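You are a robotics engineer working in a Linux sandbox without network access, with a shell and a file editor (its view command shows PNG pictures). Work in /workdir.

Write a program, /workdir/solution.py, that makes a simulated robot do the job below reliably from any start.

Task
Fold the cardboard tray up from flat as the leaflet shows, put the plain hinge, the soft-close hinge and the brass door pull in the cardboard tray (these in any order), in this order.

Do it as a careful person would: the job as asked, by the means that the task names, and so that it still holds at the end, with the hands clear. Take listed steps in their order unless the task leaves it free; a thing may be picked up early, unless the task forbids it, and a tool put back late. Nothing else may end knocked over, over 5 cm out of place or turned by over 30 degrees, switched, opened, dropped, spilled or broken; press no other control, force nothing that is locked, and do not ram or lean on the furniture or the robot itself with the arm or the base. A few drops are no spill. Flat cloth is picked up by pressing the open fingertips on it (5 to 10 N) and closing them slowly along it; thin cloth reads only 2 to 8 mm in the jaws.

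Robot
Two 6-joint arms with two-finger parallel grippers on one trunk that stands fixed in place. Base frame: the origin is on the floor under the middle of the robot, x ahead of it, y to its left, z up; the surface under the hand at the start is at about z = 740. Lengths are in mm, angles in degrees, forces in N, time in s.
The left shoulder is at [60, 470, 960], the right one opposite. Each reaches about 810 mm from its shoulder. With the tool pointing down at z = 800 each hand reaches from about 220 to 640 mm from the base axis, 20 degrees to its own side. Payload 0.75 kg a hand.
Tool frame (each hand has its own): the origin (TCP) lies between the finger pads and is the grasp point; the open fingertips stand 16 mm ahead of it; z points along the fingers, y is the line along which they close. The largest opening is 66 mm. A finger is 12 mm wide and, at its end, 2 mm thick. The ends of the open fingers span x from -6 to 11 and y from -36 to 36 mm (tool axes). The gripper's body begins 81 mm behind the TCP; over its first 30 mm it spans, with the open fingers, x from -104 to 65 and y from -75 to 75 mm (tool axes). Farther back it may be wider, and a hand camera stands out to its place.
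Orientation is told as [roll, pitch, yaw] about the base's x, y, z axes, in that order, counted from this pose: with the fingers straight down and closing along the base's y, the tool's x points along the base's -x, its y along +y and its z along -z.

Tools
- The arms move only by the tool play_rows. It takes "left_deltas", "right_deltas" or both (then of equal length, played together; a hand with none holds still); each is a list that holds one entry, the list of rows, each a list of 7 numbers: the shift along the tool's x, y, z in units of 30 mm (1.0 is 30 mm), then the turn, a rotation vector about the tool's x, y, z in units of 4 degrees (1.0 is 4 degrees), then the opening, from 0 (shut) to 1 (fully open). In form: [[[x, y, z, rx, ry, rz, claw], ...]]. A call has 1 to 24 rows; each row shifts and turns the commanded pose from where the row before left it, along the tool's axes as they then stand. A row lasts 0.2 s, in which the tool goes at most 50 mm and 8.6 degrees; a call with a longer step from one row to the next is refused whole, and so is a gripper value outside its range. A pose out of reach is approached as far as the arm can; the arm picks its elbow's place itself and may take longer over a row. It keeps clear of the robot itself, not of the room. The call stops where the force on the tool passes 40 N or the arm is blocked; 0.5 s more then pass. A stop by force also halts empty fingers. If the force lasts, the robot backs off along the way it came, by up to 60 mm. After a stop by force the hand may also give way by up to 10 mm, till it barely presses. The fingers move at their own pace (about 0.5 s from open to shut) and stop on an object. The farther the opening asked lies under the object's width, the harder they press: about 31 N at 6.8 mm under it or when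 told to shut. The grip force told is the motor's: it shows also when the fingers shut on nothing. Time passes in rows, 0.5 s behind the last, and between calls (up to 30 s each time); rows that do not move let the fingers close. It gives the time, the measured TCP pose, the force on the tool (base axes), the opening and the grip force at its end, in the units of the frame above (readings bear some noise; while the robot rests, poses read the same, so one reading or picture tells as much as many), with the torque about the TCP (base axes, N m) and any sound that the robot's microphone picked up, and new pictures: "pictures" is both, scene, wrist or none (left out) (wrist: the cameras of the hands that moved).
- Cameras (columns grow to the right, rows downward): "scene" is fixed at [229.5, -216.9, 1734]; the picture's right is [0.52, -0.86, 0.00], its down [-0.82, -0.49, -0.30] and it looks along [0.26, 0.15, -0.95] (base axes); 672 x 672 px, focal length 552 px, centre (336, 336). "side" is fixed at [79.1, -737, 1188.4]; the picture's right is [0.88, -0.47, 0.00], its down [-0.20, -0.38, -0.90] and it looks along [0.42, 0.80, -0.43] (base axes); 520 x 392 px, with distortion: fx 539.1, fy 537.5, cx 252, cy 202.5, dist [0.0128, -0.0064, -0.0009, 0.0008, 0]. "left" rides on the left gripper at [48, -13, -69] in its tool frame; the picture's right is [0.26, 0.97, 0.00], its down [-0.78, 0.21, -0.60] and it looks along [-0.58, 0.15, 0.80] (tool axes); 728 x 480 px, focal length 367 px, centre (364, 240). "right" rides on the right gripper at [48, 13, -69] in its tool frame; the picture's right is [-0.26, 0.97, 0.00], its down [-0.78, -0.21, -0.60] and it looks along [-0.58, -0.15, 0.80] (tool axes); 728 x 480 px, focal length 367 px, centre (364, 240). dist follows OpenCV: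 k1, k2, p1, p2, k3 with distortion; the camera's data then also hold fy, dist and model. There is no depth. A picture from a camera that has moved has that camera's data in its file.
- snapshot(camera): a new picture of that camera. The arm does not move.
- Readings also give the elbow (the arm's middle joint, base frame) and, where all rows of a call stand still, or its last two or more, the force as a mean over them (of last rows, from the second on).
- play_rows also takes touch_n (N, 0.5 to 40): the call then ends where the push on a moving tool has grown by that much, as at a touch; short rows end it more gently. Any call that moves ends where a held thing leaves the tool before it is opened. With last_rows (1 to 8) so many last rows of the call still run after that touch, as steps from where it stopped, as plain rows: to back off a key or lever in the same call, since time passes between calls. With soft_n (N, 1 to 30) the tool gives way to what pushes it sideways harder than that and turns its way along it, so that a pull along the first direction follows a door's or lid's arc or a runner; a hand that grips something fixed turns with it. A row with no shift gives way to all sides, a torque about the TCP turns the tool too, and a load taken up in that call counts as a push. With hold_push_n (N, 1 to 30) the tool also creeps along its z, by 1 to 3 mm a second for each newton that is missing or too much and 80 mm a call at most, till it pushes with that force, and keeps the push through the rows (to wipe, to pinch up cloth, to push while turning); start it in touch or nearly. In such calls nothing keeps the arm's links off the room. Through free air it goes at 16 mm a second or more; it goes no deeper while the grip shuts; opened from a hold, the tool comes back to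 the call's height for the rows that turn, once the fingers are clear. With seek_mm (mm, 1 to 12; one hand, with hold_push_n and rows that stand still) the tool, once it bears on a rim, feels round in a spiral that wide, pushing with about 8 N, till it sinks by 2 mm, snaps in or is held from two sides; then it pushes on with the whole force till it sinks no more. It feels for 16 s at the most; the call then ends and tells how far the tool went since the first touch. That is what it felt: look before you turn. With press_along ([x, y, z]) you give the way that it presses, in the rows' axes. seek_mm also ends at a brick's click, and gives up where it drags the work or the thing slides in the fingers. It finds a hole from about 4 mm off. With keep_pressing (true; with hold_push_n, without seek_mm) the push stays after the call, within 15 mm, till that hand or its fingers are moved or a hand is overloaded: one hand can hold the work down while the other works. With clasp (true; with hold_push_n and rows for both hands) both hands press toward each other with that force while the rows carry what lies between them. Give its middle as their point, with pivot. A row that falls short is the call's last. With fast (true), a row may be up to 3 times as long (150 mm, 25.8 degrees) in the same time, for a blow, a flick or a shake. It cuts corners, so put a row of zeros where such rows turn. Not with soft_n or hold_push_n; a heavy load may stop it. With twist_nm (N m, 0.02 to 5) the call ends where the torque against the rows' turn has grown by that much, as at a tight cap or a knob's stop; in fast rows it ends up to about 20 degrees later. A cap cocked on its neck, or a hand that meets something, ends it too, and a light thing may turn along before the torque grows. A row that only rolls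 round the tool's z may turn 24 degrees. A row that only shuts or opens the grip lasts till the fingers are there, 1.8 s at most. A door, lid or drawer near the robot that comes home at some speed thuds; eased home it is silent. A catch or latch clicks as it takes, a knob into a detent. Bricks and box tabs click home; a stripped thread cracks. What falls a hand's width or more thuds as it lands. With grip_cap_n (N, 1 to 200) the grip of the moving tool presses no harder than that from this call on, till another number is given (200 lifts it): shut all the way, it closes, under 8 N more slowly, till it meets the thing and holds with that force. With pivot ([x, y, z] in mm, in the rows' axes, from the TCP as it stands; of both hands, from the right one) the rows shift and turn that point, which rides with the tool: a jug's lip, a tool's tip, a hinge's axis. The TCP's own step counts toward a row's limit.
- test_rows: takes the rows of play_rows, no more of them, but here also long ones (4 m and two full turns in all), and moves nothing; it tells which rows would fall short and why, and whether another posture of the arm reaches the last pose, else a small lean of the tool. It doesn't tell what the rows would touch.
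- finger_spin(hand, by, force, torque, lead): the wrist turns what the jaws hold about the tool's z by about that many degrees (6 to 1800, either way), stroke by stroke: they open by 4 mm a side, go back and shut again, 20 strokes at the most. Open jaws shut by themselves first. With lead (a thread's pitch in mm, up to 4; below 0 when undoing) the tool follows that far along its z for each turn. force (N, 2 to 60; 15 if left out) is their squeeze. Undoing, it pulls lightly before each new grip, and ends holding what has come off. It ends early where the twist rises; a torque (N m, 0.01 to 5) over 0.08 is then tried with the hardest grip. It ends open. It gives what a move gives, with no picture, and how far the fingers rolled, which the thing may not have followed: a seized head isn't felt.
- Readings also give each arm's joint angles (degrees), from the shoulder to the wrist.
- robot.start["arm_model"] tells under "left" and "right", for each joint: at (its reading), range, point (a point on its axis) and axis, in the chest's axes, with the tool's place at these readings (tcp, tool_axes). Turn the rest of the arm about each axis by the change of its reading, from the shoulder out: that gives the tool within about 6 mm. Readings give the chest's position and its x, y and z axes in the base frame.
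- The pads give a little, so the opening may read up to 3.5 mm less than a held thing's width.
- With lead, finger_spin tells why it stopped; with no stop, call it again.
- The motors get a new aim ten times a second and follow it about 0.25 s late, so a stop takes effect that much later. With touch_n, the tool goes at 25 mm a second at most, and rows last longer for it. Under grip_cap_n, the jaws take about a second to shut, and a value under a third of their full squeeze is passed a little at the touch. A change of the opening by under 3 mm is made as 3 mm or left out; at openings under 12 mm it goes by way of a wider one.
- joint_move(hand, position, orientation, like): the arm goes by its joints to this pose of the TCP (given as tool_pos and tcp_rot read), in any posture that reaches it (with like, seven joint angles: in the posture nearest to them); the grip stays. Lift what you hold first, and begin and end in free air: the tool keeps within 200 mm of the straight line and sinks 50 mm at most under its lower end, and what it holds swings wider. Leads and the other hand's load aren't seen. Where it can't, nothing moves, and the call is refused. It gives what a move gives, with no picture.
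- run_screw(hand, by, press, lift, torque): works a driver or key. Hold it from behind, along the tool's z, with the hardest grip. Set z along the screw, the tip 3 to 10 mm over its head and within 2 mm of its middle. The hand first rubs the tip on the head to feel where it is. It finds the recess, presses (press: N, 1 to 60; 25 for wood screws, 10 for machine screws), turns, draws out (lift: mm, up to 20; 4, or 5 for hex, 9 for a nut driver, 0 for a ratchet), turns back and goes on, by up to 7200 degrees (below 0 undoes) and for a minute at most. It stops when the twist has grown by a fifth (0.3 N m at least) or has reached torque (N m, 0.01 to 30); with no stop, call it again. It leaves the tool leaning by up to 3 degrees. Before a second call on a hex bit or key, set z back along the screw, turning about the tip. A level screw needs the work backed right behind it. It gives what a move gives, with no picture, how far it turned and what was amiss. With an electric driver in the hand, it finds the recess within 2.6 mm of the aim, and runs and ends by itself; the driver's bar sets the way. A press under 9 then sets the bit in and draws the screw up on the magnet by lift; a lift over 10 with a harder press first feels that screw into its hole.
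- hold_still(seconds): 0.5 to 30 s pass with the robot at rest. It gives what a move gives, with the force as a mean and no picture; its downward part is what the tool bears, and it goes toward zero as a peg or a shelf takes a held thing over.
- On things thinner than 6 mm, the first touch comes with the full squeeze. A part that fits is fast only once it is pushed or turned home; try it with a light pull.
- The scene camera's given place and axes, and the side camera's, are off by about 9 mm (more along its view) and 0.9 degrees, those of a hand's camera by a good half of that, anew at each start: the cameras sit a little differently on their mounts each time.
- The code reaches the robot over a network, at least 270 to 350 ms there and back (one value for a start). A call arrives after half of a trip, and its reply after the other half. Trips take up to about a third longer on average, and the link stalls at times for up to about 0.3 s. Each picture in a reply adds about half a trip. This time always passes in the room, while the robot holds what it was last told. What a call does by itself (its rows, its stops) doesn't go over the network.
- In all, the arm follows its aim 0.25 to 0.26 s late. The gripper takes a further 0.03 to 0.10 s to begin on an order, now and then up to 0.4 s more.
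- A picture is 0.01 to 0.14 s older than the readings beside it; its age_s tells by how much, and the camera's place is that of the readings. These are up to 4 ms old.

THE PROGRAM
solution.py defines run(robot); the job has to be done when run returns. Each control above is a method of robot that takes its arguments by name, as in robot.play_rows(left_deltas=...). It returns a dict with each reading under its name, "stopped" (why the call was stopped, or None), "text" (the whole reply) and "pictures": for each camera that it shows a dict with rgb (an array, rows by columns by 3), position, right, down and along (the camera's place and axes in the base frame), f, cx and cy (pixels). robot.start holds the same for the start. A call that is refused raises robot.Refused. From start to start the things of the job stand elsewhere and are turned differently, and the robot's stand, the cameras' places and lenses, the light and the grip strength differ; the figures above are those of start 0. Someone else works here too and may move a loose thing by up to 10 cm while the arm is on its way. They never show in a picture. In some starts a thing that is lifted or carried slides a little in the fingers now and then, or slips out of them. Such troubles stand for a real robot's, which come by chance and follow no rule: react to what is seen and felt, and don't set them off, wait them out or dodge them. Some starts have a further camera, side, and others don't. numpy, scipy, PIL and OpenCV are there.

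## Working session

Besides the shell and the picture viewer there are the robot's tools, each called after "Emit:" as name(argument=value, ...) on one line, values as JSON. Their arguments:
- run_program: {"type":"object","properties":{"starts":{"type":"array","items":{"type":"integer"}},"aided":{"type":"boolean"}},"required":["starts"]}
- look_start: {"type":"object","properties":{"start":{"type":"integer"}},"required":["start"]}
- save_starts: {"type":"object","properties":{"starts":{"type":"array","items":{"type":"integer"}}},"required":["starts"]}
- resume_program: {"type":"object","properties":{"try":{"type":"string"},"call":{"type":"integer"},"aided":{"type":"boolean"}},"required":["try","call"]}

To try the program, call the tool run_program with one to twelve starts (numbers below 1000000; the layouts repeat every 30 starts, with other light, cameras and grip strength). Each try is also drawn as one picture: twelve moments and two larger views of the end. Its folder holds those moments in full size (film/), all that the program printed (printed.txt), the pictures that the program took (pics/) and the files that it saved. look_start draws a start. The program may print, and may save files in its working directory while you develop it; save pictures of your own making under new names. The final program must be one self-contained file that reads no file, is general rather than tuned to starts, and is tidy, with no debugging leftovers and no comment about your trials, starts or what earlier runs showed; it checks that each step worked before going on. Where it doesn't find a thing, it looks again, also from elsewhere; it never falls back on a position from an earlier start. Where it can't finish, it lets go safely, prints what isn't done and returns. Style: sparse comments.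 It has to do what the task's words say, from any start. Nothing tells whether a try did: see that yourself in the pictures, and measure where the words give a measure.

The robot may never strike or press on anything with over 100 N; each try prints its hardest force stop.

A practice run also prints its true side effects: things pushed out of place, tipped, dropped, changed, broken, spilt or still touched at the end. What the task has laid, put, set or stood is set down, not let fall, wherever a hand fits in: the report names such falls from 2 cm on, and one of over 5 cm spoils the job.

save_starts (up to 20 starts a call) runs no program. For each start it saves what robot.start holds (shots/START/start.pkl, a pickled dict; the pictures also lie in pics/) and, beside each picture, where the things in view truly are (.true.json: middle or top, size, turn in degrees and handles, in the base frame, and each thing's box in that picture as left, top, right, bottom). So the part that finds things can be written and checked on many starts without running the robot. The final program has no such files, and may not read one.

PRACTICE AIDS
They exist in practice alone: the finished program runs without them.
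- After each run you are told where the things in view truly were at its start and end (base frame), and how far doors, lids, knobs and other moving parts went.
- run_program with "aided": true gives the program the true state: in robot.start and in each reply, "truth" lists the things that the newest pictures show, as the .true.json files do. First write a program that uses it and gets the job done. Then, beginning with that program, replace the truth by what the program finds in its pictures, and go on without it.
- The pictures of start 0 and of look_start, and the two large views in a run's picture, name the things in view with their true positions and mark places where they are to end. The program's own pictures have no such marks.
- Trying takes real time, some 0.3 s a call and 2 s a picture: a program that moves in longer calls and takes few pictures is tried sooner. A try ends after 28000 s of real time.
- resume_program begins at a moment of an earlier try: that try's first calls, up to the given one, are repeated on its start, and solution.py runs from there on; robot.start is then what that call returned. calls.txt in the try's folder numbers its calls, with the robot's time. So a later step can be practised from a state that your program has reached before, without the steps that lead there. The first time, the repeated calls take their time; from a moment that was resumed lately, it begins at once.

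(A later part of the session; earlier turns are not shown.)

Emit:
resume_program(try="runs/023_start18", call=10, aided=true)

```text
start 18: the program ran to its end; ended at 136 s after 75 calls; force stops 0; side effects: none; picture: runs/028_start18/film.png
truly, at the start (base frame, mm): cardboard tray middle [444.0, -6.0, 741.0], turned -80.0 degrees; plain hinge middle [343.0, -306.0, 750.0], turned -1.0 degrees; cardboard tray inside top [448.0, -5.0, 742.0], turned -80.0 degrees; soft-close hinge middle [554.0, -272.0, 754.0], turned -169.0 degrees; brass door pull middle [368.0, 429.0, 754.0], turned -5.0 degrees; cardboard tray right front ear middle [374.0, -156.0, 741.0], turned to 0.0 degrees (shut 90.0, open 0.0); cardboard tray right outer wall middle [467.0, -136.0, 741.0], turned to 0.0 degrees (shut 90.0, open 0.0); cardboard tray right wall top middle [472.0, -164.0, 741.0], turned to 0.0 degrees (shut 90.0, open 0.0); cardboard tray left front ear middle [326.0, 110.0, 741.0], turned to 0.0 degrees (shut 90.0, open 0.0); cardboard tray right inner wall middle [477.0, -191.0, 741.0], turned to 0.0 degrees (shut 90.0, open 0.0); cardboard tray left outer wall middle [421.0, 124.0, 741.0], turned to 0.0 degrees (shut 90.0, open 0.0); cardboard tray left wall top middle [416.0, 152.0, 741.0], turned to 0.0 degrees (shut 90.0, open 0.0); cardboard tray front wall middle [349.0, -23.0, 741.0], turned to 0.0 degrees (shut 90.0, open 0.0); cardboard tray left inner wall middle [411.0, 179.0, 741.0], turned to 0.0 degrees (shut 90.0, open 0.0); cardboard tray right back ear middle [562.0, -122.0, 741.0], turned to 0.0 degrees (shut 90.0, open 0.0); cardboard tray left back ear middle [515.0, 144.0, 741.0], turned to 0.0 degrees (shut 90.0,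 open 0.0)
truly, at the end (base frame, mm): cardboard tray middle [407.0, -2.0, 741.0], turned -96.0 degrees; plain hinge middle [343.0, -306.0, 750.0], turned -1.0 degrees; cardboard tray inside top [411.0, -3.0, 742.0], turned -96.0 degrees; soft-close hinge middle [554.0, -272.0, 754.0], turned -169.0 degrees; brass door pull middle [368.0, 429.0, 754.0], turned -5.0 degrees; cardboard tray left front ear middle [324.0, 132.0, 764.0], turned to 47.1 degrees (shut 90.0, open 0.0); cardboard tray right inner wall middle [388.0, -189.0, 741.0], turned to -0.0 degrees (shut 90.0, open 0.0); cardboard tray right wall top middle [391.0, -162.0, 741.0], turned to 0.2 degrees (shut 90.0, open 0.0); cardboard tray left inner wall middle [426.0, 185.0, 741.0], turned to -0.0 degrees (shut 90.0, open 0.0); cardboard tray left wall top middle [423.0, 157.0, 741.0], turned to 0.4 degrees (shut 90.0, open 0.0); cardboard tray right outer wall middle [394.0, -134.0, 741.0], turned to 0.0 degrees (shut 90.0, open 0.0); cardboard tray right front ear middle [299.0, -127.0, 741.0], turned to 0.0 degrees (shut 90.0, open 0.0); cardboard tray left outer wall middle [420.0, 129.0, 741.0], turned to 0.2 degrees (shut 90.0, open 0.0); cardboard tray right back ear middle [489.0, -146.0, 741.0], turned to 0.0 degrees (shut 90.0, open 0.0); cardboard tray left back ear middle [515.0, 123.0, 741.0], turned to 0.1 degrees (shut 90.0, open 0.0); cardboard tray front wall middle [310.0, 7.0, 741.0], turned to 0.2 degrees (shut 90.0, open 0.0)
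truly, parts that move: cardboard tray right front ear turns from 90 (shut) to 0 (open) degrees: 0 at the start, 0 to 0 on the way, 0 at the end; cardboard tray right outer wall turns from 90 (shut) to 0 (open) degrees: 0 at the start, 0 to 0.2 on the way, 0 at the end; cardboard tray right wall top turns from 90 (shut) to 0 (open) degrees: 0 at the start, 0 to 0.2 on the way, 0.2 at the end; cardboard tray left front ear turns from 90 (shut) to 0 (open) degrees: 0 at the start, 0 to 87.1 on the way, 47.1 at the end; cardboard tray right inner wall turns from 90 (shut) to 0 (open) degrees: 0 at the start, 0 to 0 on the way, -0 at the end; cardboard tray left outer wall turns from 90 (shut) to 0 (open) degrees: 0 at the start, 0 to 0.2 on the way, 0.2 at the end; cardboard tray left wall top turns from 90 (shut) to 0 (open) degrees: 0 at the start, 0 to 0.5 on the way, 0.4 at the end; cardboard tray front wall turns from 90 (shut) to 0 (open) degrees: 0 at the start, 0 to 7.7 on the way, 0.2 at the end
.7] 65.9 [409.0, 5.0, 741.0] -97.0 fw=7.7 lfe=48.9 lwt=0.5
t 25      [-106.9  102.8   17.3] [-107.5  106.4   17.1] [ 2.5 -0.3 -7.9] 65.9 [409.0, 5.0, 741.0] -97.0 fw=4.5 lfe=81.7 lwt=0.5
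t 35      [-106.3  102.6   23.5] [-104.9  106.4   22.8] [-1.1  0.7 -6.6] 65.9 [409.0, 4.0, 741.0] -97.0 fw=2.4 lfe=84.5 lwt=0.5
t 45      [-102.5  102.    29. ] [-101.3  106.4   27.9] [-1.5  0.9 -6. ] 65.9 [409.0, 4.0, 741.0] -97.0 fw=1.9 lfe=87.1 lwt=0.5
t 55      [-96.9 102.8  33.5] [-96.8 106.4  32.1] [-1.2 -0.3 -6.4] 65.9 [409.0, 4.0, 741.0] -97.0 fw=1.7 lfe=86.1 lwt=0.5
free      [-150.6  133.7   73.3] [-150.   133.4   75. ] [-0.5  0.8 -5.5] 65.9 [409.0, 4.0, 741.0] -97.0 lfe=48.0 lwt=0.5
== ramp-1: call 48
shove     [  92.8 -175.1    1.3] [  91.4 -176.6    1.1] [ 5.  -5.   6.8] 65.9 [408.0, -4.0, 741.0] -97.0 lfe=47.2 lwt=0.5
peel 6    [  90.6 -168.5    3.9] [  92.8 -169.9    8.5] [ 2.3 -5.3 -6. ] 65.9 [407.0, -3.0, 741.0] -96.0 lfe=47.1 lwt=0.5 rbe=2.4
peel 20   [  74.1 -144.8   20.6] [  92.8 -166.3   24.1] [ 0.4  0.5 -5.8] 65.9 [407.0, -3.0, 741.0] -96.0 lfe=47.1 lwt=0.5
top       [  82.1 -143.9   40. ] [  92.8 -155.6   43.2] [-1.9 -0.8 -4.3] 65.9 [407.0, -3.0, 741.0] -96.0 lfe=47.1 lwt=0.5
free      [  97.  -183.2   45.8] [  95.  -180.5   48. ] [ 9.5  9.  -3.4] 65.9 [407.0, -3.0, 741.0] -96.0 lfe=47.1 lwt=0.5
low       [  98.  -181.9    9.5] [  98.  -183.4    5. ] [-5.2 -3.8  3.8] 65.9 
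v 55      [  96.3 -157.5    4.9] [  98.  -158.4    5. ] [-7.8 -4.7  3.8] 65.9 [407.0, -3.0, 741.0] -96.0 lfe=47.1 lwt=0.5
v 25      [ 103.8 -125.2    4.6] [ 106.  -128.4    4.5] [-8.  -4.8  4.4] 65.9 [407.0, -3.0, 741.0] -96.0 lfe=47.1 lwt=0.5
v 4       [105.7 -99.9   5. ] [ 109.  -107.4    4. ] [-8.4 -4.3  2.6] 65.9 [407.0, -3.0, 741.0] -96.0 lfe=47.1 lwt=0.5
t 15      [102.  -94.3  10.8] [ 108.9 -106.4   10.8] [ 1.7  0.9 -6. ] 65.9 [407.0, -3.0, 741.0] -96.0 lfe=47.1 lwt=0.4
t 25      [ 97.  -93.6  15.1] [ 107.5 -106.4   17.1] [ 9.4  5.7 -6. ] 65.9 [407.0, -3.0, 741.0] -96.0 lfe=47.1 lwt=0.4
t 35      [ 91.9 -93.4  22.9] [ 104.9 -106.4   22.8] [ 9.1  6.2 -6.2] 65.9 [407.0, -3.0, 741.0] -96.0 lfe=47.1 lwt=0.4
t 45      [ 87.9 -93.4  26.6] [ 101.3 -106.4   27.9] [ 9.9  6.2 -6.6] 65.9 [407.0, -3.0, 741.0] -96.0 lfe=47.1 lwt=0.4
t 55      [ 83.9 -93.2  30.3] [  96.8 -106.4   32.1] [10.1  6.2 -5.9] 65.9 [407.0, -3.0, 741.0] -96.0 lfe=47.1 lwt=0.4
free      [ 148.6 -135.5   69.6] [ 150.  -133.4   75. ] [-0.1  0.3 -6.8] 65.9 [407.0, -3.0, 741.0] -96.0 lfe=47.1 lwt=0.4
== ramp1: call 85
```

```bash
cd /workdir; ls; ls dev; cat dev/lib1.py; cat solution.py
```

```text
dev
pics
runs
shots
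solution.py
start0
__pycache__
a.png
b.png
cal1.py
cal2.py
f1.py
fake.py
fing.py
fold1.py
fric.py
fric2.py
fric3.py
fric4.py
fric5.py
fric6.py
geom.py
kin.py
lib0.py
lib1.py
m0.png
m1.png
m2.png
mont.py
stiff.py
t1.py
t2.py
t3.py
t4.py
truth.py
view.py
import numpy as np, pickle
from kin import *
np.set_printoptions(precision=1,suppress=True,linewidth=200)
SIDES=('left','right'); OTHER={'left':'right','right':'left'}
UP=np.array([0,0,1.]); TABLE=740.
KP=np.array([43,265,227,12,60,10.4])
DEAD=np.array([0.13,0.66,0.45,0.17,0.24,0.2])
OFFS={1:{'left':[1.54,.12,.04,-3.68,-1.23,-.55],'right':[-.15,-.72,.83,1.66,-1.58,1.09]},
 18:{'left':[.92,-.22,.24,-1.37,-1.15,1.47],'right':[-.08,-.14,-.03,.65,-.16,.73]},
 8:{'left':[-.05,-.6,.73,1.12,-1.51,-.47],'right':[.29,-.15,.03,-.18,-.27,.46]}}
def unit(v): v=np.array(v,float); return v/max(np.linalg.norm(v),1e-9)
def sind(a): return np.sin(np.radians(a))
def cosd(a): return np.cos(np.radians(a))
def tand(a): return np.tan(np.radians(a))
def tool(z,y,x):
    """z along the fingers, closing along +-y, camera on the side of x"""
    z=unit(z); y=unit(y-z*(z@y))
    if np.cross(y,z)@x<0: y=-y
    return np.column_stack([np.cross(y,z),y,z])
def tip(side=0,gap=66): return np.array([3.8,side*gap/2,16.4])
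class Halt(Exception): pass
class Arm:
    def __init__(s,h,rep):
        s.h=h; s.offset=np.zeros(6); s.bias=np.array([0,-.2,0,0,0,0.]); s.sense=np.zeros(6)
        s.update(rep); s.cmd=s.read; s.goal=s.qr.copy(); s.gap=min(66,rep[h+'_finger_gap']); s.way=[]; s.force=np.zeros(3)
    def update(s,rep):
        s.read=(np.array(rep[s.h+'_tool_pos'],float),from_rpy(rep[s.h+'_tcp_rot']))
        q=np.array(rep[s.h+'_joint angles'])[[0,1,3,4,5,6]]; s.qr=ik(s.h,*s.read,q); s.F=np.array(rep[s.h+'_ft_force']); s.width=rep[s.h+'_finger_gap']
    def pose(s): return fk(s.h,s.qr+s.offset)
    def point(s,at): p,R=s.pose(); return p+R@at
    def planned(s,at=np.zeros(3)):
        p,R=fk(s.h,s.goal+s.offset); return p+R@at,R
    def solve(s,p,R,at,near=None):
        q=ik(s.h,p-R@at,R,None if near is None else near+s.offset)
        if margin(q)<0.3: raise Halt(f'{s.h} cannot reach {p} {q}')
        return q-s.offset
    def add(s,q,gap=None,force=(0,0,0),at=np.zeros(3),press=False):
        s.force=np.array(force,float); J=jac(s.h,q); R=fk(s.h,q)[1]
        load=np.degrees((J[:3].T@s.force+J[3:].T@np.cross(R@at,s.force))/1000/KP)
        s.sense=np.clip(s.sense+(q-s.goal)/.15,-1,1)
        if press: s.sense=s.sense*0
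        if gap is not None: s.gap=gap
        s.goal=q; c=q+DEAD*s.sense+s.bias+load
        if margin(c)<0.1: raise Halt(f'{s.h} at limit {c}')
        s.way.append((*fk(s.h,c),s.gap/66)); return s
    def to(s,p,R=None,at=np.zeros(3),gap=None,force=(0,0,0),step=30,n=1,press=False):
        p0,R0=s.planned(at); R=R0 if R is None else R; w=logr(R0.T@R); f0=s.force; force=np.array(force,float)
        n=int(np.ceil(max(n,np.linalg.norm(p-p0)/step,np.linalg.norm(w)/6,np.linalg.norm(force-f0)/3)))
        for k in np.arange(1,n+1)/n: s.add(s.solve(p0+(p-p0)*k,R0@rv(w*k),at,s.goal),gap,f0+(force-f0)*k,at,press)
        return s
    def by(s,d,**kw): return s.to(s.planned()[0]+d,**kw)
    def swing(s,p,R,at=np.zeros(3),gap=None):
        q0=s.goal; q1=s.solve(p,R,at)
        for n in range(1,200):
            w=[fk(s.h,q0+(q1-q0)*k/n) for k in range(n+1)]
            if all(np.linalg.norm(a[0]-c[0])<32 and np.linalg.norm(logr(a[1].T@c[1]))<7 for a,c in zip(w,w[1:])): break
        for k in range(1,n+1): s.add(q0+(q1-q0)*k/n,gap)
        return s
    def rows(s):
        p,R=s.cmd; out=[]
        for q,Q,g in s.way:
            d,w=R.T@(q-p),logr(R.T@Q); n=int(np.ceil(max(1e-6,np.linalg.norm(d)/48,np.linalg.norm(w)/8.3)))
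            for k in range(n): out.append([*(rv(w*k/n).T@d/n/30),*(w/n/4),g])
            p,R=q,Q
        s.cmd=p,R; s.way=[]
        return [[float(x) for x in r] for r in out]
class Rig:
    def __init__(s,robot):
        s.r=robot; s.last=robot.start; s.n=0; s.arms={h:Arm(h,robot.start) for h in SIDES}; s.T={}; s.note(robot.start); s.log=[]
        s.left,s.right=s.arms['left'],s.arms['right']
    def note(s,rep): s.T.update({t['name']:t for t in rep.get('truth',[])})
    def go(s,learn=True,**kw):
        rows={h:a.rows() for h,a in s.arms.items() if a.way}; n=max(map(len,rows.values()))
        for r in rows.values(): r+=[[0,0,0,0,0,0,r[-1][6]]]*(n-len(r))
        for i in range(0,n,24):
            k=dict(kw)
            if i+24<n: k.pop('pictures',None)
            s.last=s.r.play_rows(**{h+'_deltas':[r[i:i+24]] for h,r in rows.items()},**k); s.n+=1; s.note(s.last)
            for a in s.arms.values(): a.update(s.last)
            s.log.append({h:dict(cmd=a.cmd,qr=a.qr,F=a.F,T=s.last[h+'_ft_torque'],sense=a.sense.copy(),force=a.force,goal=a.goal) for h,a in s.arms.items()})
            for l in s.last['text'].split('\n'):
                if any(w in l for w in ('reach','sound','heard','short','click')): print('  >',l[:200])
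            if s.last['stopped']:
                print('STOP',s.last['stopped'][:90])
                for a in s.arms.values(): a.cmd=a.read; a.goal=a.qr.copy(); a.force=np.zeros(3); a.sense*=0
                return False
        for h in rows:
            a=s.arms[h]
            if learn and not a.force.any(): a.bias+=np.clip(a.goal-a.qr,-1,1)*np.abs(a.sense)*0.7
        return True
    def snap(s,c):
        r=s.r.snapshot(camera=c); s.note(r); s.n+=1; return r['pictures'][c]
    def ang(s):
        T=s.T; t=T.get('cardboard tray',{})
        return f"tray {t.get('centre')} {t.get('yaw')} "+' '.join(''.join(w[0] for w in n.split()[2:])+f"={t['now']:.1f}" for n,t in sorted(T.items()) if 'now' in t and n.startswith('cardboard') and abs(t['now'])>0.25)
    def frame(s):
        t=s.T['cardboard tray']; return np.array([t['centre'][0],t['centre'][1],TABLE]),Rz((t['yaw']%180)-90)
    def save(s): pickle.dump(s.arms,open('arms.pkl','wb')); pickle.dump(s.log,open('log.pkl','wb'))
    def load(s,run):
        import glob; s.arms=pickle.load(open(glob.glob(f'/workdir/runs/{run}*')[0]+'/arms.pkl','rb')); s.left,s.right=s.arms['left'],s.arms['right']
import sys,os; sys.path.insert(0,'/workdir/dev')
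from fold1 import *
def run(robot):
    b=Fold(robot); b.resume('023','dragged'); b.locate()
    for side,e in ((-1,1),(1,-1)):
        a,o=b.ramp(side,e); b.unpress(o); b.park(a,o); b.locate(); b.mark(f'ramp{side}')
```

```bash
cd /workdir; cat dev/fold1.py; cat dev/kin.py; cat runs/028_start18/printed.txt | cut -c1-260
```

```text
from lib1 import *
HOME=(np.array([402,0,TABLE]),-12)
HX,HY,WALL,CARD=70.9,105.8,52.6,1.7
class Fold(Rig):
    verbose=True
    def W(s,x,y,z): return s.c+s.F@[x,y,z]
    def L(s,p): return s.F.T@(p-s.c)
    def arm(s,e): return s.left if e>0 else s.right
    def locate(s,cam='scene'):
        s.snap(cam); s.c,s.F=s.frame(); s.X,s.Y=s.F[:,0],s.F[:,1]
    def move(s,**kw):
        if not s.go(**kw): raise Halt('stopped')
    def rep(s,tag,a,at,cam=None):
        if cam: s.snap(cam)
        print(f'{tag:9s}',s.L(a.point(at)),s.L(a.planned(at)[0]),s.F.T@a.F,a.width,s.ang()[5:] if cam else '')
    def rise(s,a,z=150):
        p=a.planned()[0]; a.to(np.array([p[0],p[1],max(p[2],TABLE+z)]))
    def park(s,*arms):
        for a in arms: a.by([0,-SGN[a.h]*40,max(0,TABLE+110-a.planned()[0][2])]) if a.planned()[0][2]>TABLE+75 else s.rise(a,90)
        s.move()
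        for a in arms:
            e=-SGN[a.h]; a.swing(np.array([340,e*260,TABLE+200]),tool(-UP,np.array([1,.5*e,0]),np.array([0,e,0])),gap=66)
        s.move()
    def stance(s,e,x,y,lean=30):
        a=s.arm(e); R=tool(-UP-e*s.Y*tand(lean),s.Y,-s.X)
        a.swing(s.W(x,e*y,120),R,tip(),gap=0); a.to(s.W(x,e*y,12),at=tip()); return a
    def press(s,a,f):
        p=a.planned(tip())[0]; p[2]=TABLE+CARD+1; a.to(p,at=tip(),force=-UP*f,press=True)
    def hold(s,e,x,y,lean=30):
        a=s.stance(e,x,y,lean); s.move(); s.press(a,14); s.move(); return a
    def unpress(s,a): a.to(a.planned(tip())[0]+UP*10,at=tip(),n=4)
    def drag(s):
        arms=[s.stance(e,0,130,25) for e in (1,-1)]; s.move()
        for a in arms: s.press(a,7)
        s.move()
        spots=[s.L(a.point(tip())) for a in arms]; c0,y0=s.c,np.degrees(np.arctan2(s.X[1],s.X[0])); R0=[a.planned()[1] for a in arms]
        for k in range(2):
            n=int(max(np.linalg.norm(HOME[0]-c0)+2.3*abs(HOME[1]-y0),1)/8)+1
            for t in np.arange(1,n+1)/n:
                for a,q,R in zip(arms,spots,R0):
                    f=lambda t:c0+(HOME[0]-c0)*t+Rz(y0+(HOME[1]-y0)*t)@[q[0],q[1],CARD+1]
                    d=unit(f(t+.01)-f(t)); a.add(a.solve(f(t),Rz((HOME[1]-y0)*t)@R,tip(),a.goal),None,-UP*7+d*2.2,tip())
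            s.move()
            for a in arms: s.rep('drag',a,tip())
            break
        for a in arms: a.to(a.point(tip()),at=tip(),force=-UP*4,press=True); s.unpress(a)
        s.move(); s.park(*arms)
    def squeeze(s,side,e,tilt=2.5,down=23,cap=13):
        a=s.arm(e); n=s.X*side; y=e*80
        R=tool(-UP-n*tand(tilt),s.X,s.Y*e); sd=np.sign(R[:,1]@n); inner=tip(-sd); P=s.W(side*61.5,y,CARD)
        def rep(tag,cam=None):
            if cam: s.snap(cam)
            print(tag,s.L(a.point(tip(-sd,a.width))),s.L(a.point(tip(sd,a.width))),s.F.T@a.F,s.F.T@s.last[a.h+'_ft_torque']*10,a.width,s.last[a.h+'_finger_force'],s.ang()[5:] if cam else '')
        a.swing(P+UP*75,R,inner,gap=66); a.to(P+UP*25,at=inner); s.move()
        a.to(P+UP*6,at=inner,step=8); s.move(); rep('above')
        a.to(P+UP*.5,at=inner,step=3); s.move(learn=False); rep('touch')
        a.to(P,at=inner,force=-UP*down,press=True); s.move(); rep('press')
        a.to(P,at=inner,force=-UP*down,press=True,gap=40,n=6); s.move(grip_cap_n=cap); rep('shut',a.h)
        at=tip(-sd,a.width); P=a.planned(at)[0]; axis=np.cross(n,UP); held=0
        for t in (16,24,32):
            a.to(P,rv(axis*t)@R,at=at,force=-UP*down,n=5,press=True); s.move(); rep(f'turn {t}',a.h)
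            if a.width<52: break
            held=t
        a.to(P,at=at,force=-UP*6,press=True); a.to(P,at=at,gap=66,n=2); a.by(UP*50); s.move(grip_cap_n=200); rep('free',a.h)
        return held
    def wall(s,side,e,peak=145,wait=8):
        a=s.arm(e); n=s.X*side; y=e*65; lean=20
        R=tool(-UP-n*tand(lean)-e*s.Y*tand(20 if side>0 else 5),s.X,s.Y*e); at=tip(np.sign(R[:,1]@n))
        pt=lambda u,z:s.W(side*(HX+u),y,z)
        a.swing(pt(60,70),R,at,gap=66); s.move()
        o=s.hold(-e,-side*20,70)
        a.to(pt(60,10),at=at); s.move()
        a.to(pt(60,.5),at=at,step=4,force=-UP*2); s.move(); s.rep('land',a,at)
        a.to(pt(50,.5),at=at,step=4,force=-UP*2-n*1.5); s.move(); s.rep('under',a,at,a.h)
        def arc(t):
            k=np.interp(t,[5,20,60],[4,6,12]); f=lean+5
            if t<90-f: u,z=WALL*cosd(t)-k*sind(f),WALL*sind(t)-k*cosd(f)
            else: u,z=(WALL-k)*cosd(t),(WALL-k)*sind(t)
            out=n*sind(t)-UP*cosd(t)
            return pt(u,z+.85)+out*.85,-out*1.8-(n*cosd(t)+UP*sind(t))*np.interp(t,[20,50],[1.5,0])
        for t in np.linspace(10,peak,22):
            p,f=arc(t); a.add(a.solve(p,R,at,a.goal),None,f,at)
            if s.verbose and t<12 or abs(t-42)<1: s.move(); s.rep(f'arc {t:.0f}',a,at,a.h)
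        s.move(); s.rep('peak',a,at,a.h)
        s.r.hold_still(seconds=wait); s.n+=1; s.rep('held',a,at,a.h)
        for t in np.linspace(peak,70,6): a.to(arc(t)[0],at=at)
        a.by(UP*60); s.unpress(o); s.move(); s.rep('free',a,at,a.h); s.park(a,o)
    def ear(s,side,e,gap=11):
        a=s.arm(e); n=s.X*side; m=s.Y*e
        R=tool(-UP-m*tand(15),s.X,m); sd=np.sign(R[:,1]@n); z=27
        def put(u,v,out,f=(0,0,0)):
            g=float(np.clip(out-u,0,66)); a.to(s.W(side*(HX+u),e*(103.4+v),z),R,tip(-sd,g),gap=g,force=f,step=12) if g==a.gap else a.add(a.solve(s.W(side*(HX+u),e*(103.4+v),z),R,tip(-sd,g),a.goal),g,f,tip(-sd,g))
        a.swing(s.W(side*(HX+42),e*(103.4+32),85),R,tip(),gap=0); a.to(s.W(side*(HX+42),e*(103.4+32),z),at=tip()); s.move()
        for u,v,out in [(32,32,32),(22,32,30),(12,32,28),(2,32,26),(-8,30,24),(-17,25,22),(-24,17,20),(-29,8,20),(-30,-2,18),(-28,-11,16),(-24,-19,12),(-18,-25,8),(-13,-28,4),(2.5-gap,-28,2.5)]:
            put(u,v,out)
            if (u,v) in ((2,32),(-29,8),(-24,-19)): s.move(); s.rep(f'ear {u}',a,tip(-sd,a.gap),a.h)
        put(2.5-gap,-28,2.5); s.move(); s.rep('pinch',a,tip(-sd,a.gap),a.h)
        for u,v,out in [(-14,-26,8),(-24,-19,14),(-30,-5,18),(-30,8,18),(-30,22,18)]: put(u,v,out)
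        a.by(UP*58); s.move(); s.rep('free',a,tip(-sd,a.gap),a.h)
    def mark(s,name):
        pickle.dump((s.arms,s.n),open(name+'.pkl','wb')); print(f'== {name}: call {s.n}')
    def resume(s,run,name):
        import glob; s.arms,s.n=pickle.load(open(glob.glob(f'/workdir/runs/{run}*')[0]+f'/{name}.pkl','rb')); s.left,s.right=s.arms['left'],s.arms['right']
    def nudge(s,a,o,x,e,length,lean=25,push=4):
        """Parks a's lower finger beyond an edge, lets o shove the card into it and lifts the edge."""
        m=s.Y*e; R=tool(-UP-m*tand(lean),s.Y,-s.X); at=tip(np.sign(R[:,1]@m)); z=2*sind(lean)
        a.swing(s.W(x,e*(length+6),50),R,at,gap=66); a.to(s.W(x,e*(length+6),8),at=at); s.move()
        a.to(s.W(x,e*(length+6),z),at=at,step=3); s.move(learn=False)
        a.to(a.planned(at)[0],at=at,force=-UP*4,press=True); s.move(); s.rep('park',a,at)
        h=o.point(tip()); p=a.point(at); a.to(p,at=at,force=-UP*4-m*push,press=True,n=4)
        o.to(h+m*(s.L(p)[1]*e-length+1),at=tip(),force=-UP*14+m*(5+push),n=5); s.move(); s.rep('shove',o,tip(),a.h); s.rep('   ',a,at)
        s.c=s.c+m*(s.L(a.point(at))[1]*e-length)
        o.to(o.point(tip()),at=tip(),force=-UP*14+m*push*.5,press=True)
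        return R,at
    def ramp(s,side,e):
        a=s.arm(e); m=s.Y*e; n=s.X*side; o=s.hold(-e,0,20)
        R,at=s.nudge(a,o,side*95,e,170.3)
        P=lambda x,v,z:s.W(side*x,e*(103.4+v),z); T=lambda lean:tool(-UP-m*tand(lean),s.Y,-s.X)
        for x,v,z,lean,f in [(95,67,4,25,4),(95,66,9,25,4),(95,63,15,28,3),(97,56,20,35,2),(102,44,18,45,1.5),(108,28,13,52,1),(110,14,8,55,1),(110,4,6,55,1.5),(110,-3,6,55,2)]:
            a.to(P(x,v,z),T(lean),at,force=-m*f,step=4); s.move(); s.rep(f'v {v}',a,at,a.h)
        for t in (15,25,35,45,55,65):
            a.to(P(HX+39*cosd(t)+5*sind(t),-3,39*sind(t)+1),at=at,force=-m*2+1.8*(UP*cosd(t)-n*sind(t)),step=4); s.move(); s.rep(f't {t}',a,at,a.h)
        a.to(P(125,15,15),at=at,step=8); a.to(P(135,30,30),at=at); s.move(); s.rep('free',a,at,a.h)
        return a,o
    def peel(s,a,o,x,e,length,radius,top,lean=12,push=4.5):
        """Parks a's lower finger beyond a flap's end, lets o shove the card into it and bends the flap up."""
        m=s.Y*e; R=tool(-UP-m*tand(lean),s.Y,-s.X); at=tip(np.sign(R[:,1]@m)); E=s.W(x,e*length,0)
        a.swing(E+m*6+UP*60,R,at,gap=66); a.to(E+m*6+UP*7,at=at); s.move()
        a.to(E+m*6+UP*.4,at=at,step=3); s.move(learn=False)
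        a.to(a.planned(at)[0],at=at,force=-UP*5,press=True); s.move()
        h=o.point(tip()); p=a.point(at); a.to(p,at=at,force=-UP*5-m*push,press=True,n=5)
        o.to(h+m*((p-E)@m+1),at=tip(),force=-UP*14+m*(4+push),n=5); s.move(); s.rep('shove',a,at,a.h)
        p=a.point(at); s.c=s.c+m*((p-E)@m)
        o.to(o.point(tip()),at=tip(),force=-UP*14+m*push*.8,press=True); a.to(p,at=at,force=-UP-m*push,press=True,n=2)
        t=0
        while t<top:
            t+=np.degrees(np.interp(t,[0,8,20],[.5,.8,2])/radius); d=m*cosd(t)+UP*sind(t)
            a.add(a.solve(p+(d-m)*radius,R,at,a.goal),None,-d*push*np.interp(t,[20,top],[1,.7]),at)
            if s.verbose and len(a.way)==14: s.move(); s.rep(f'peel {t:.0f}',a,at,a.h)
        if a.way: s.move()
        s.rep('top',a,at,a.h)
        o.to(o.point(tip()),at=tip(),force=-UP*14,press=True); q=a.point(at); a.to(q+UP*4,at=at,n=3); a.to(E+m*15+UP*(q[2]-TABLE+8),at=at); s.move(); s.rep('free',a,at,a.h)
    def ramp(s,side,e,lean=45):
        a=s.arm(e); m=s.Y*e; n=s.X*side; o=s.hold(-e,0,20)
        s.peel(a,o,side*95,e,170.3,67,38)
        R=tool(-UP-m*tand(lean),s.Y,-s.X); at=tip(np.sign(R[:,1]@m)); P=lambda x,v,z:s.W(side*x,e*(103.4+v),z)
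        a.to(P(98,82,30),R,at); a.to(P(98,80,5),at=at,step=10); s.move(); s.rep('low',a,at)
        for x,v,z,f in [(98,55,5,0),(106,25,4.5,.5),(109,4,4,1.5)]:
            a.to(P(x,v,z),at=at,force=-m*f,step=6); s.move(); s.rep(f'v {v}',a,at,a.h)
        for t in (15,25,35,45,55):
            a.to(P(HX+38*cosd(t)+5*sind(t),3,38*sind(t)+1),at=at,force=-m*2+1.4*(UP*cosd(t)-n*sind(t)),step=3); s.move(); s.rep(f't {t}',a,at,a.h)
        a.to(P(120,10,14),at=at,step=8); a.to(P(150,30,25),at=at); a.by(UP*50); s.move(); s.rep('free',a,at,a.h)
        return a,o
import numpy as np
from scipy.spatial.transform import Rotation as Rot
R0=np.diag([-1.,1,-1])
def rv(v): return Rot.from_rotvec(np.radians(v)).as_matrix()
def logr(R): return np.degrees(Rot.from_matrix(R).as_rotvec())
def from_rpy(a): return Rot.from_euler('xyz',a,degrees=True).as_matrix()@R0
def Rx(a):
    c,s=np.cos(np.radians(a)),np.sin(np.radians(a)); return np.array([[1,0,0],[0,c,-s],[0,s,c]])
def Ry(a):
    c,s=np.cos(np.radians(a)),np.sin(np.radians(a)); return np.array([[c,0,s],[0,1,0],[-s,0,c]])
def Rz(a):
    c,s=np.cos(np.radians(a)),np.sin(np.radians(a)); return np.array([[c,-s,0],[s,c,0],[0,0,1]])
SGN={'left':-1,'right':1}
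LO=np.array([-175,-104,2,-175,-105,-175.]); HI=np.array([175,70,178,175,126,175.])
def shoulder(h): return np.array([60,-470.*SGN[h],960])
def fk(h,q,full=False):
    s=SGN[h]; A=Rz(s*q[0]); B=A@Ry(q[1]); e=shoulder(h)+B@[60,0,300]
    C=B@Ry(q[2]); w=e+C@[0,0,300]; D=C@Rz(s*q[3]); E=D@Ry(q[4]); R=E@Rz(s*q[5])
    p=w+R[:,2]*200
    if full: return p,R,[shoulder(h),shoulder(h),e,w,w,w],[s*A[:,2],A[:,1],B[:,1],s*C[:,2],D[:,1],s*E[:,2]]
    return p,R
def jac(h,q):
    p,R,P,Ax=fk(h,q,True)
    return np.array([np.r_[np.cross(a,p-o),a] for o,a in zip(P,Ax)]).T
L1=np.hypot(60,300); A1=np.degrees(np.arctan2(60,300))
def ik(h,p,R,near=None):
    s=SGN[h]; w=p-200*R[:,2]-shoulder(h)
    q0=s*np.degrees(np.arctan2(w[1],w[0])); r=np.hypot(w[0],w[1]); d=np.hypot(r,w[2])
    c=(d*d-L1*L1-300*300)/(2*L1*300)
    if abs(c)>1: return None
    b=np.arccos(c); a=np.arctan2(r,w[2])-np.arctan2(300*np.sin(b),L1+300*np.cos(b))
    q1=np.degrees(a)-A1; q2=np.degrees(b)+A1
    M=(Rz(s*q0)@Ry(q1+q2)).T@R
    q4=np.degrees(np.arccos(np.clip(M[2,2],-1,1))); q3=s*np.degrees(np.arctan2(M[1,2],M[0,2])); q5=s*np.degrees(np.arctan2(M[2,1],-M[2,0]))
    q=np.array([q0,q1,q2,q3,q4,q5])
    if near is not None:
        alt=q+[0,0,0,180,-2*q4,180]
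        q,alt=(near+(a-near+180)%360-180 for a in (q,alt))
        if np.abs(alt-near).sum()<np.abs(q-near).sum(): q=alt
    return q
def margin(q): return -99 if q is None else min((q-LO).min(),(HI-q).min())
if __name__=='__main__':
    import pickle
    for k in range(5):
        st=pickle.load(open(f'/workdir/shots/{k}/start.pkl','rb'))
        for h in SGN:
            q=np.array(st[h+'_joint angles'])[[0,1,3,4,5,6]]
            p,R=fk(h,q); P=np.array(st[h+'_tool_pos']); Q=from_rpy(st[h+'_tcp_rot'])
            print(h,np.round(p-P,1),np.round(logr(R@Q.T),2),np.round(ik(h,P,Q)-q,2))
shove     [-97.2 174.3   0.9] [-96.9 174.7   1. ] [0.2 9.  5.5] 65.9 [409.0, 6.0, 741.0] -98.0 lwt=0.5
peel 6    [-100.3  167.9    4.8] [-97.2 169.9   8.1] [ 0.   8.3 -6.4] 65.9 [409.0, 5.0, 741.0] -97.0 lfe=3.5 lwt=0.5
peel 20   [-99.9 163.9  22.2] [-97.2 166.3  23.7] [ 0.7  6.  -4.1] 65.9 [409.0, 5.0, 741.0] -97.0 lfe=18.7 lwt=0.5
top       [-99.9 153.9  41.2] [-97.2 155.6  42.8] [-1.5  4.6 -3.3] 65.9 [409.0, 5.0, 741.0] -97.0 lfe=37.1 lwt=0.5
free      [-95.7 183.   49.1] [-95.  181.3  49.2] [ 6.1 -3.9 -3.9] 65.9 [409.0, 5.0, 741.0] -97.0 lfe=14.4 lwt=0.5
low       [-98.2 182.2   4.1] [-98.  183.4   5. ] [-4.7  2.   5. ] 65.9 
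v 55      [-97.1 157.4   6. ] [-98.  158.4   5. ] [-4.9  1.7  4.3] 65.9 [409.0, 5.0, 741.0] -97.0 lfe=14.4 lwt=0.5
v 25      [-106.7  127.2    3. ] [-106.   128.4    4.5] [-5.3  2.6  3.7] 65.9 [409.0, 5.0, 741.0] -97.0 lfe=26.6 lwt=0.5
v 4       [-109.2  105.9    3.2] [-109.   107.4    4. ] [-4.8  4.   4.2] 65.9 [409.0, 5.0, 741.0] -97.0 lfe=38.2 lwt=0.5
t 15      [-108.   104.1    8.8] [-108.9  106.4   10.8] [  4.8  -1.1 -10.7] 65.9 [409.0, 5.0, 741.0] -97.0 fw=7.7 lfe=48.9 lwt=0.5
t 25      [-106.9  102.8   17.3] [-107.5  106.4   17.1] [ 2.5 -0.3 -7.9] 65.9 [409.0, 5.0, 741.0] -97.0 fw=4.5 lfe=81.7 lwt=0.5
t 35      [-106.3  102.6   23.5] [-104.9  106.4   22.8] [-1.1  0.7 -6.6] 65.9 [409.0, 4.0, 741.0] -97.0 fw=2.4 lfe=84.5 lwt=0.5
t 45      [-102.5  102.    29. ] [-101.3  106.4   27.9] [-1.5  0.9 -6. ] 65.9 [409.0, 4.0, 741.0] -97.0 fw=1.9 lfe=87.1 lwt=0.5
t 55      [-96.9 102.8  33.5] [-96.8 106.4  32.1] [-1.2 -0.3 -6.4] 65.9 [409.0, 4.0, 741.0] -97.0 fw=1.7 lfe=86.1 lwt=0.5
free      [-150.6  133.7   73.3] [-150.   133.4   75. ] [-0.5  0.8 -5.5] 65.9 [409.0, 4.0, 741.0] -97.0 lfe=48.0 lwt=0.5
== ramp-1: call 48
shove     [  92.8 -175.1    1.3] [  91.4 -176.6    1.1] [ 5.  -5.   6.8] 65.9 [408.0, -4.0, 741.0] -97.0 lfe=47.2 lwt=0.5
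peel 6    [  90.6 -168.5    3.9] [  92.8 -169.9    8.5] [ 2.3 -5.3 -6. ] 65.9 [407.0, -3.0, 741.0] -96.0 lfe=47.1 lwt=0.5 rbe=2.4
peel 20   [  74.1 -144.8   20.6] [  92.8 -166.3   24.1] [ 0.4  0.5 -5.8] 65.9 [407.0, -3.0, 741.0] -96.0 lfe=47.1 lwt=0.5
top       [  82.1 -143.9   40. ] [  92.8 -155.6   43.2] [-1.9 -0.8 -4.3] 65.9 [407.0, -3.0, 741.0] -96.0 lfe=47.1 lwt=0.5
free      [  97.  -183.2   45.8] [  95.  -180.5   48. ] [ 9.5  9.  -3.4] 65.9 [407.0, -3.0, 741.0] -96.0 lfe=47.1 lwt=0.5
low       [  98.  -181.9    9.5] [  98.  -183.4    5. ] [-5.2 -3.8  3.8] 65.9 
v 55      [  96.3 -157.5    4.9] [  98.  -158.4    5. ] [-7.8 -4.7  3.8] 65.9 [407.0, -3.0, 741.0] -96.0 lfe=47.1 lwt=0.5
v 25      [ 103.8 -125.2    4.6] [ 106.  -128.4    4.5] [-8.  -4.8  4.4] 65.9 [407.0, -3.0, 741.0] -96.0 lfe=47.1 lwt=0.5
v 4       [105.7 -99.9   5. ] [ 109.  -107.4    4. ] [-8.4 -4.3  2.6] 65.9 [407.0, -3.0, 741.0] -96.0 lfe=47.1 lwt=0.5
t 15      [102.  -94.3  10.8] [ 108.9 -106.4   10.8] [ 1.7  0.9 -6. ] 65.9 [407.0, -3.0, 741.0] -96.0 lfe=47.1 lwt=0.4
t 25      [ 97.  -93.6  15.1] [ 107.5 -106.4   17.1] [ 9.4  5.7 -6. ] 65.9 [407.0, -3.0, 741.0] -96.0 lfe=47.1 lwt=0.4
t 35      [ 91.9 -93.4  22.9] [ 104.9 -106.4   22.8] [ 9.1  6.2 -6.2] 65.9 [407.0, -3.0, 741.0] -96.0 lfe=47.1 lwt=0.4
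t 45      [ 87.9 -93.4  26.6] [ 101.3 -106.4   27.9] [ 9.9  6.2 -6.6] 65.9 [407.0, -3.0, 741.0] -96.0 lfe=47.1 lwt=0.4
t 55      [ 83.9 -93.2  30.3] [  96.8 -106.4   32.1] [10.1  6.2 -5.9] 65.9 [407.0, -3.0, 741.0] -96.0 lfe=47.1 lwt=0.4
free      [ 148.6 -135.5   69.6] [ 150.  -133.4   75. ] [-0.1  0.3 -6.8] 65.9 [407.0, -3.0, 741.0] -96.0 lfe=47.1 lwt=0.4
== ramp1: call 85
```

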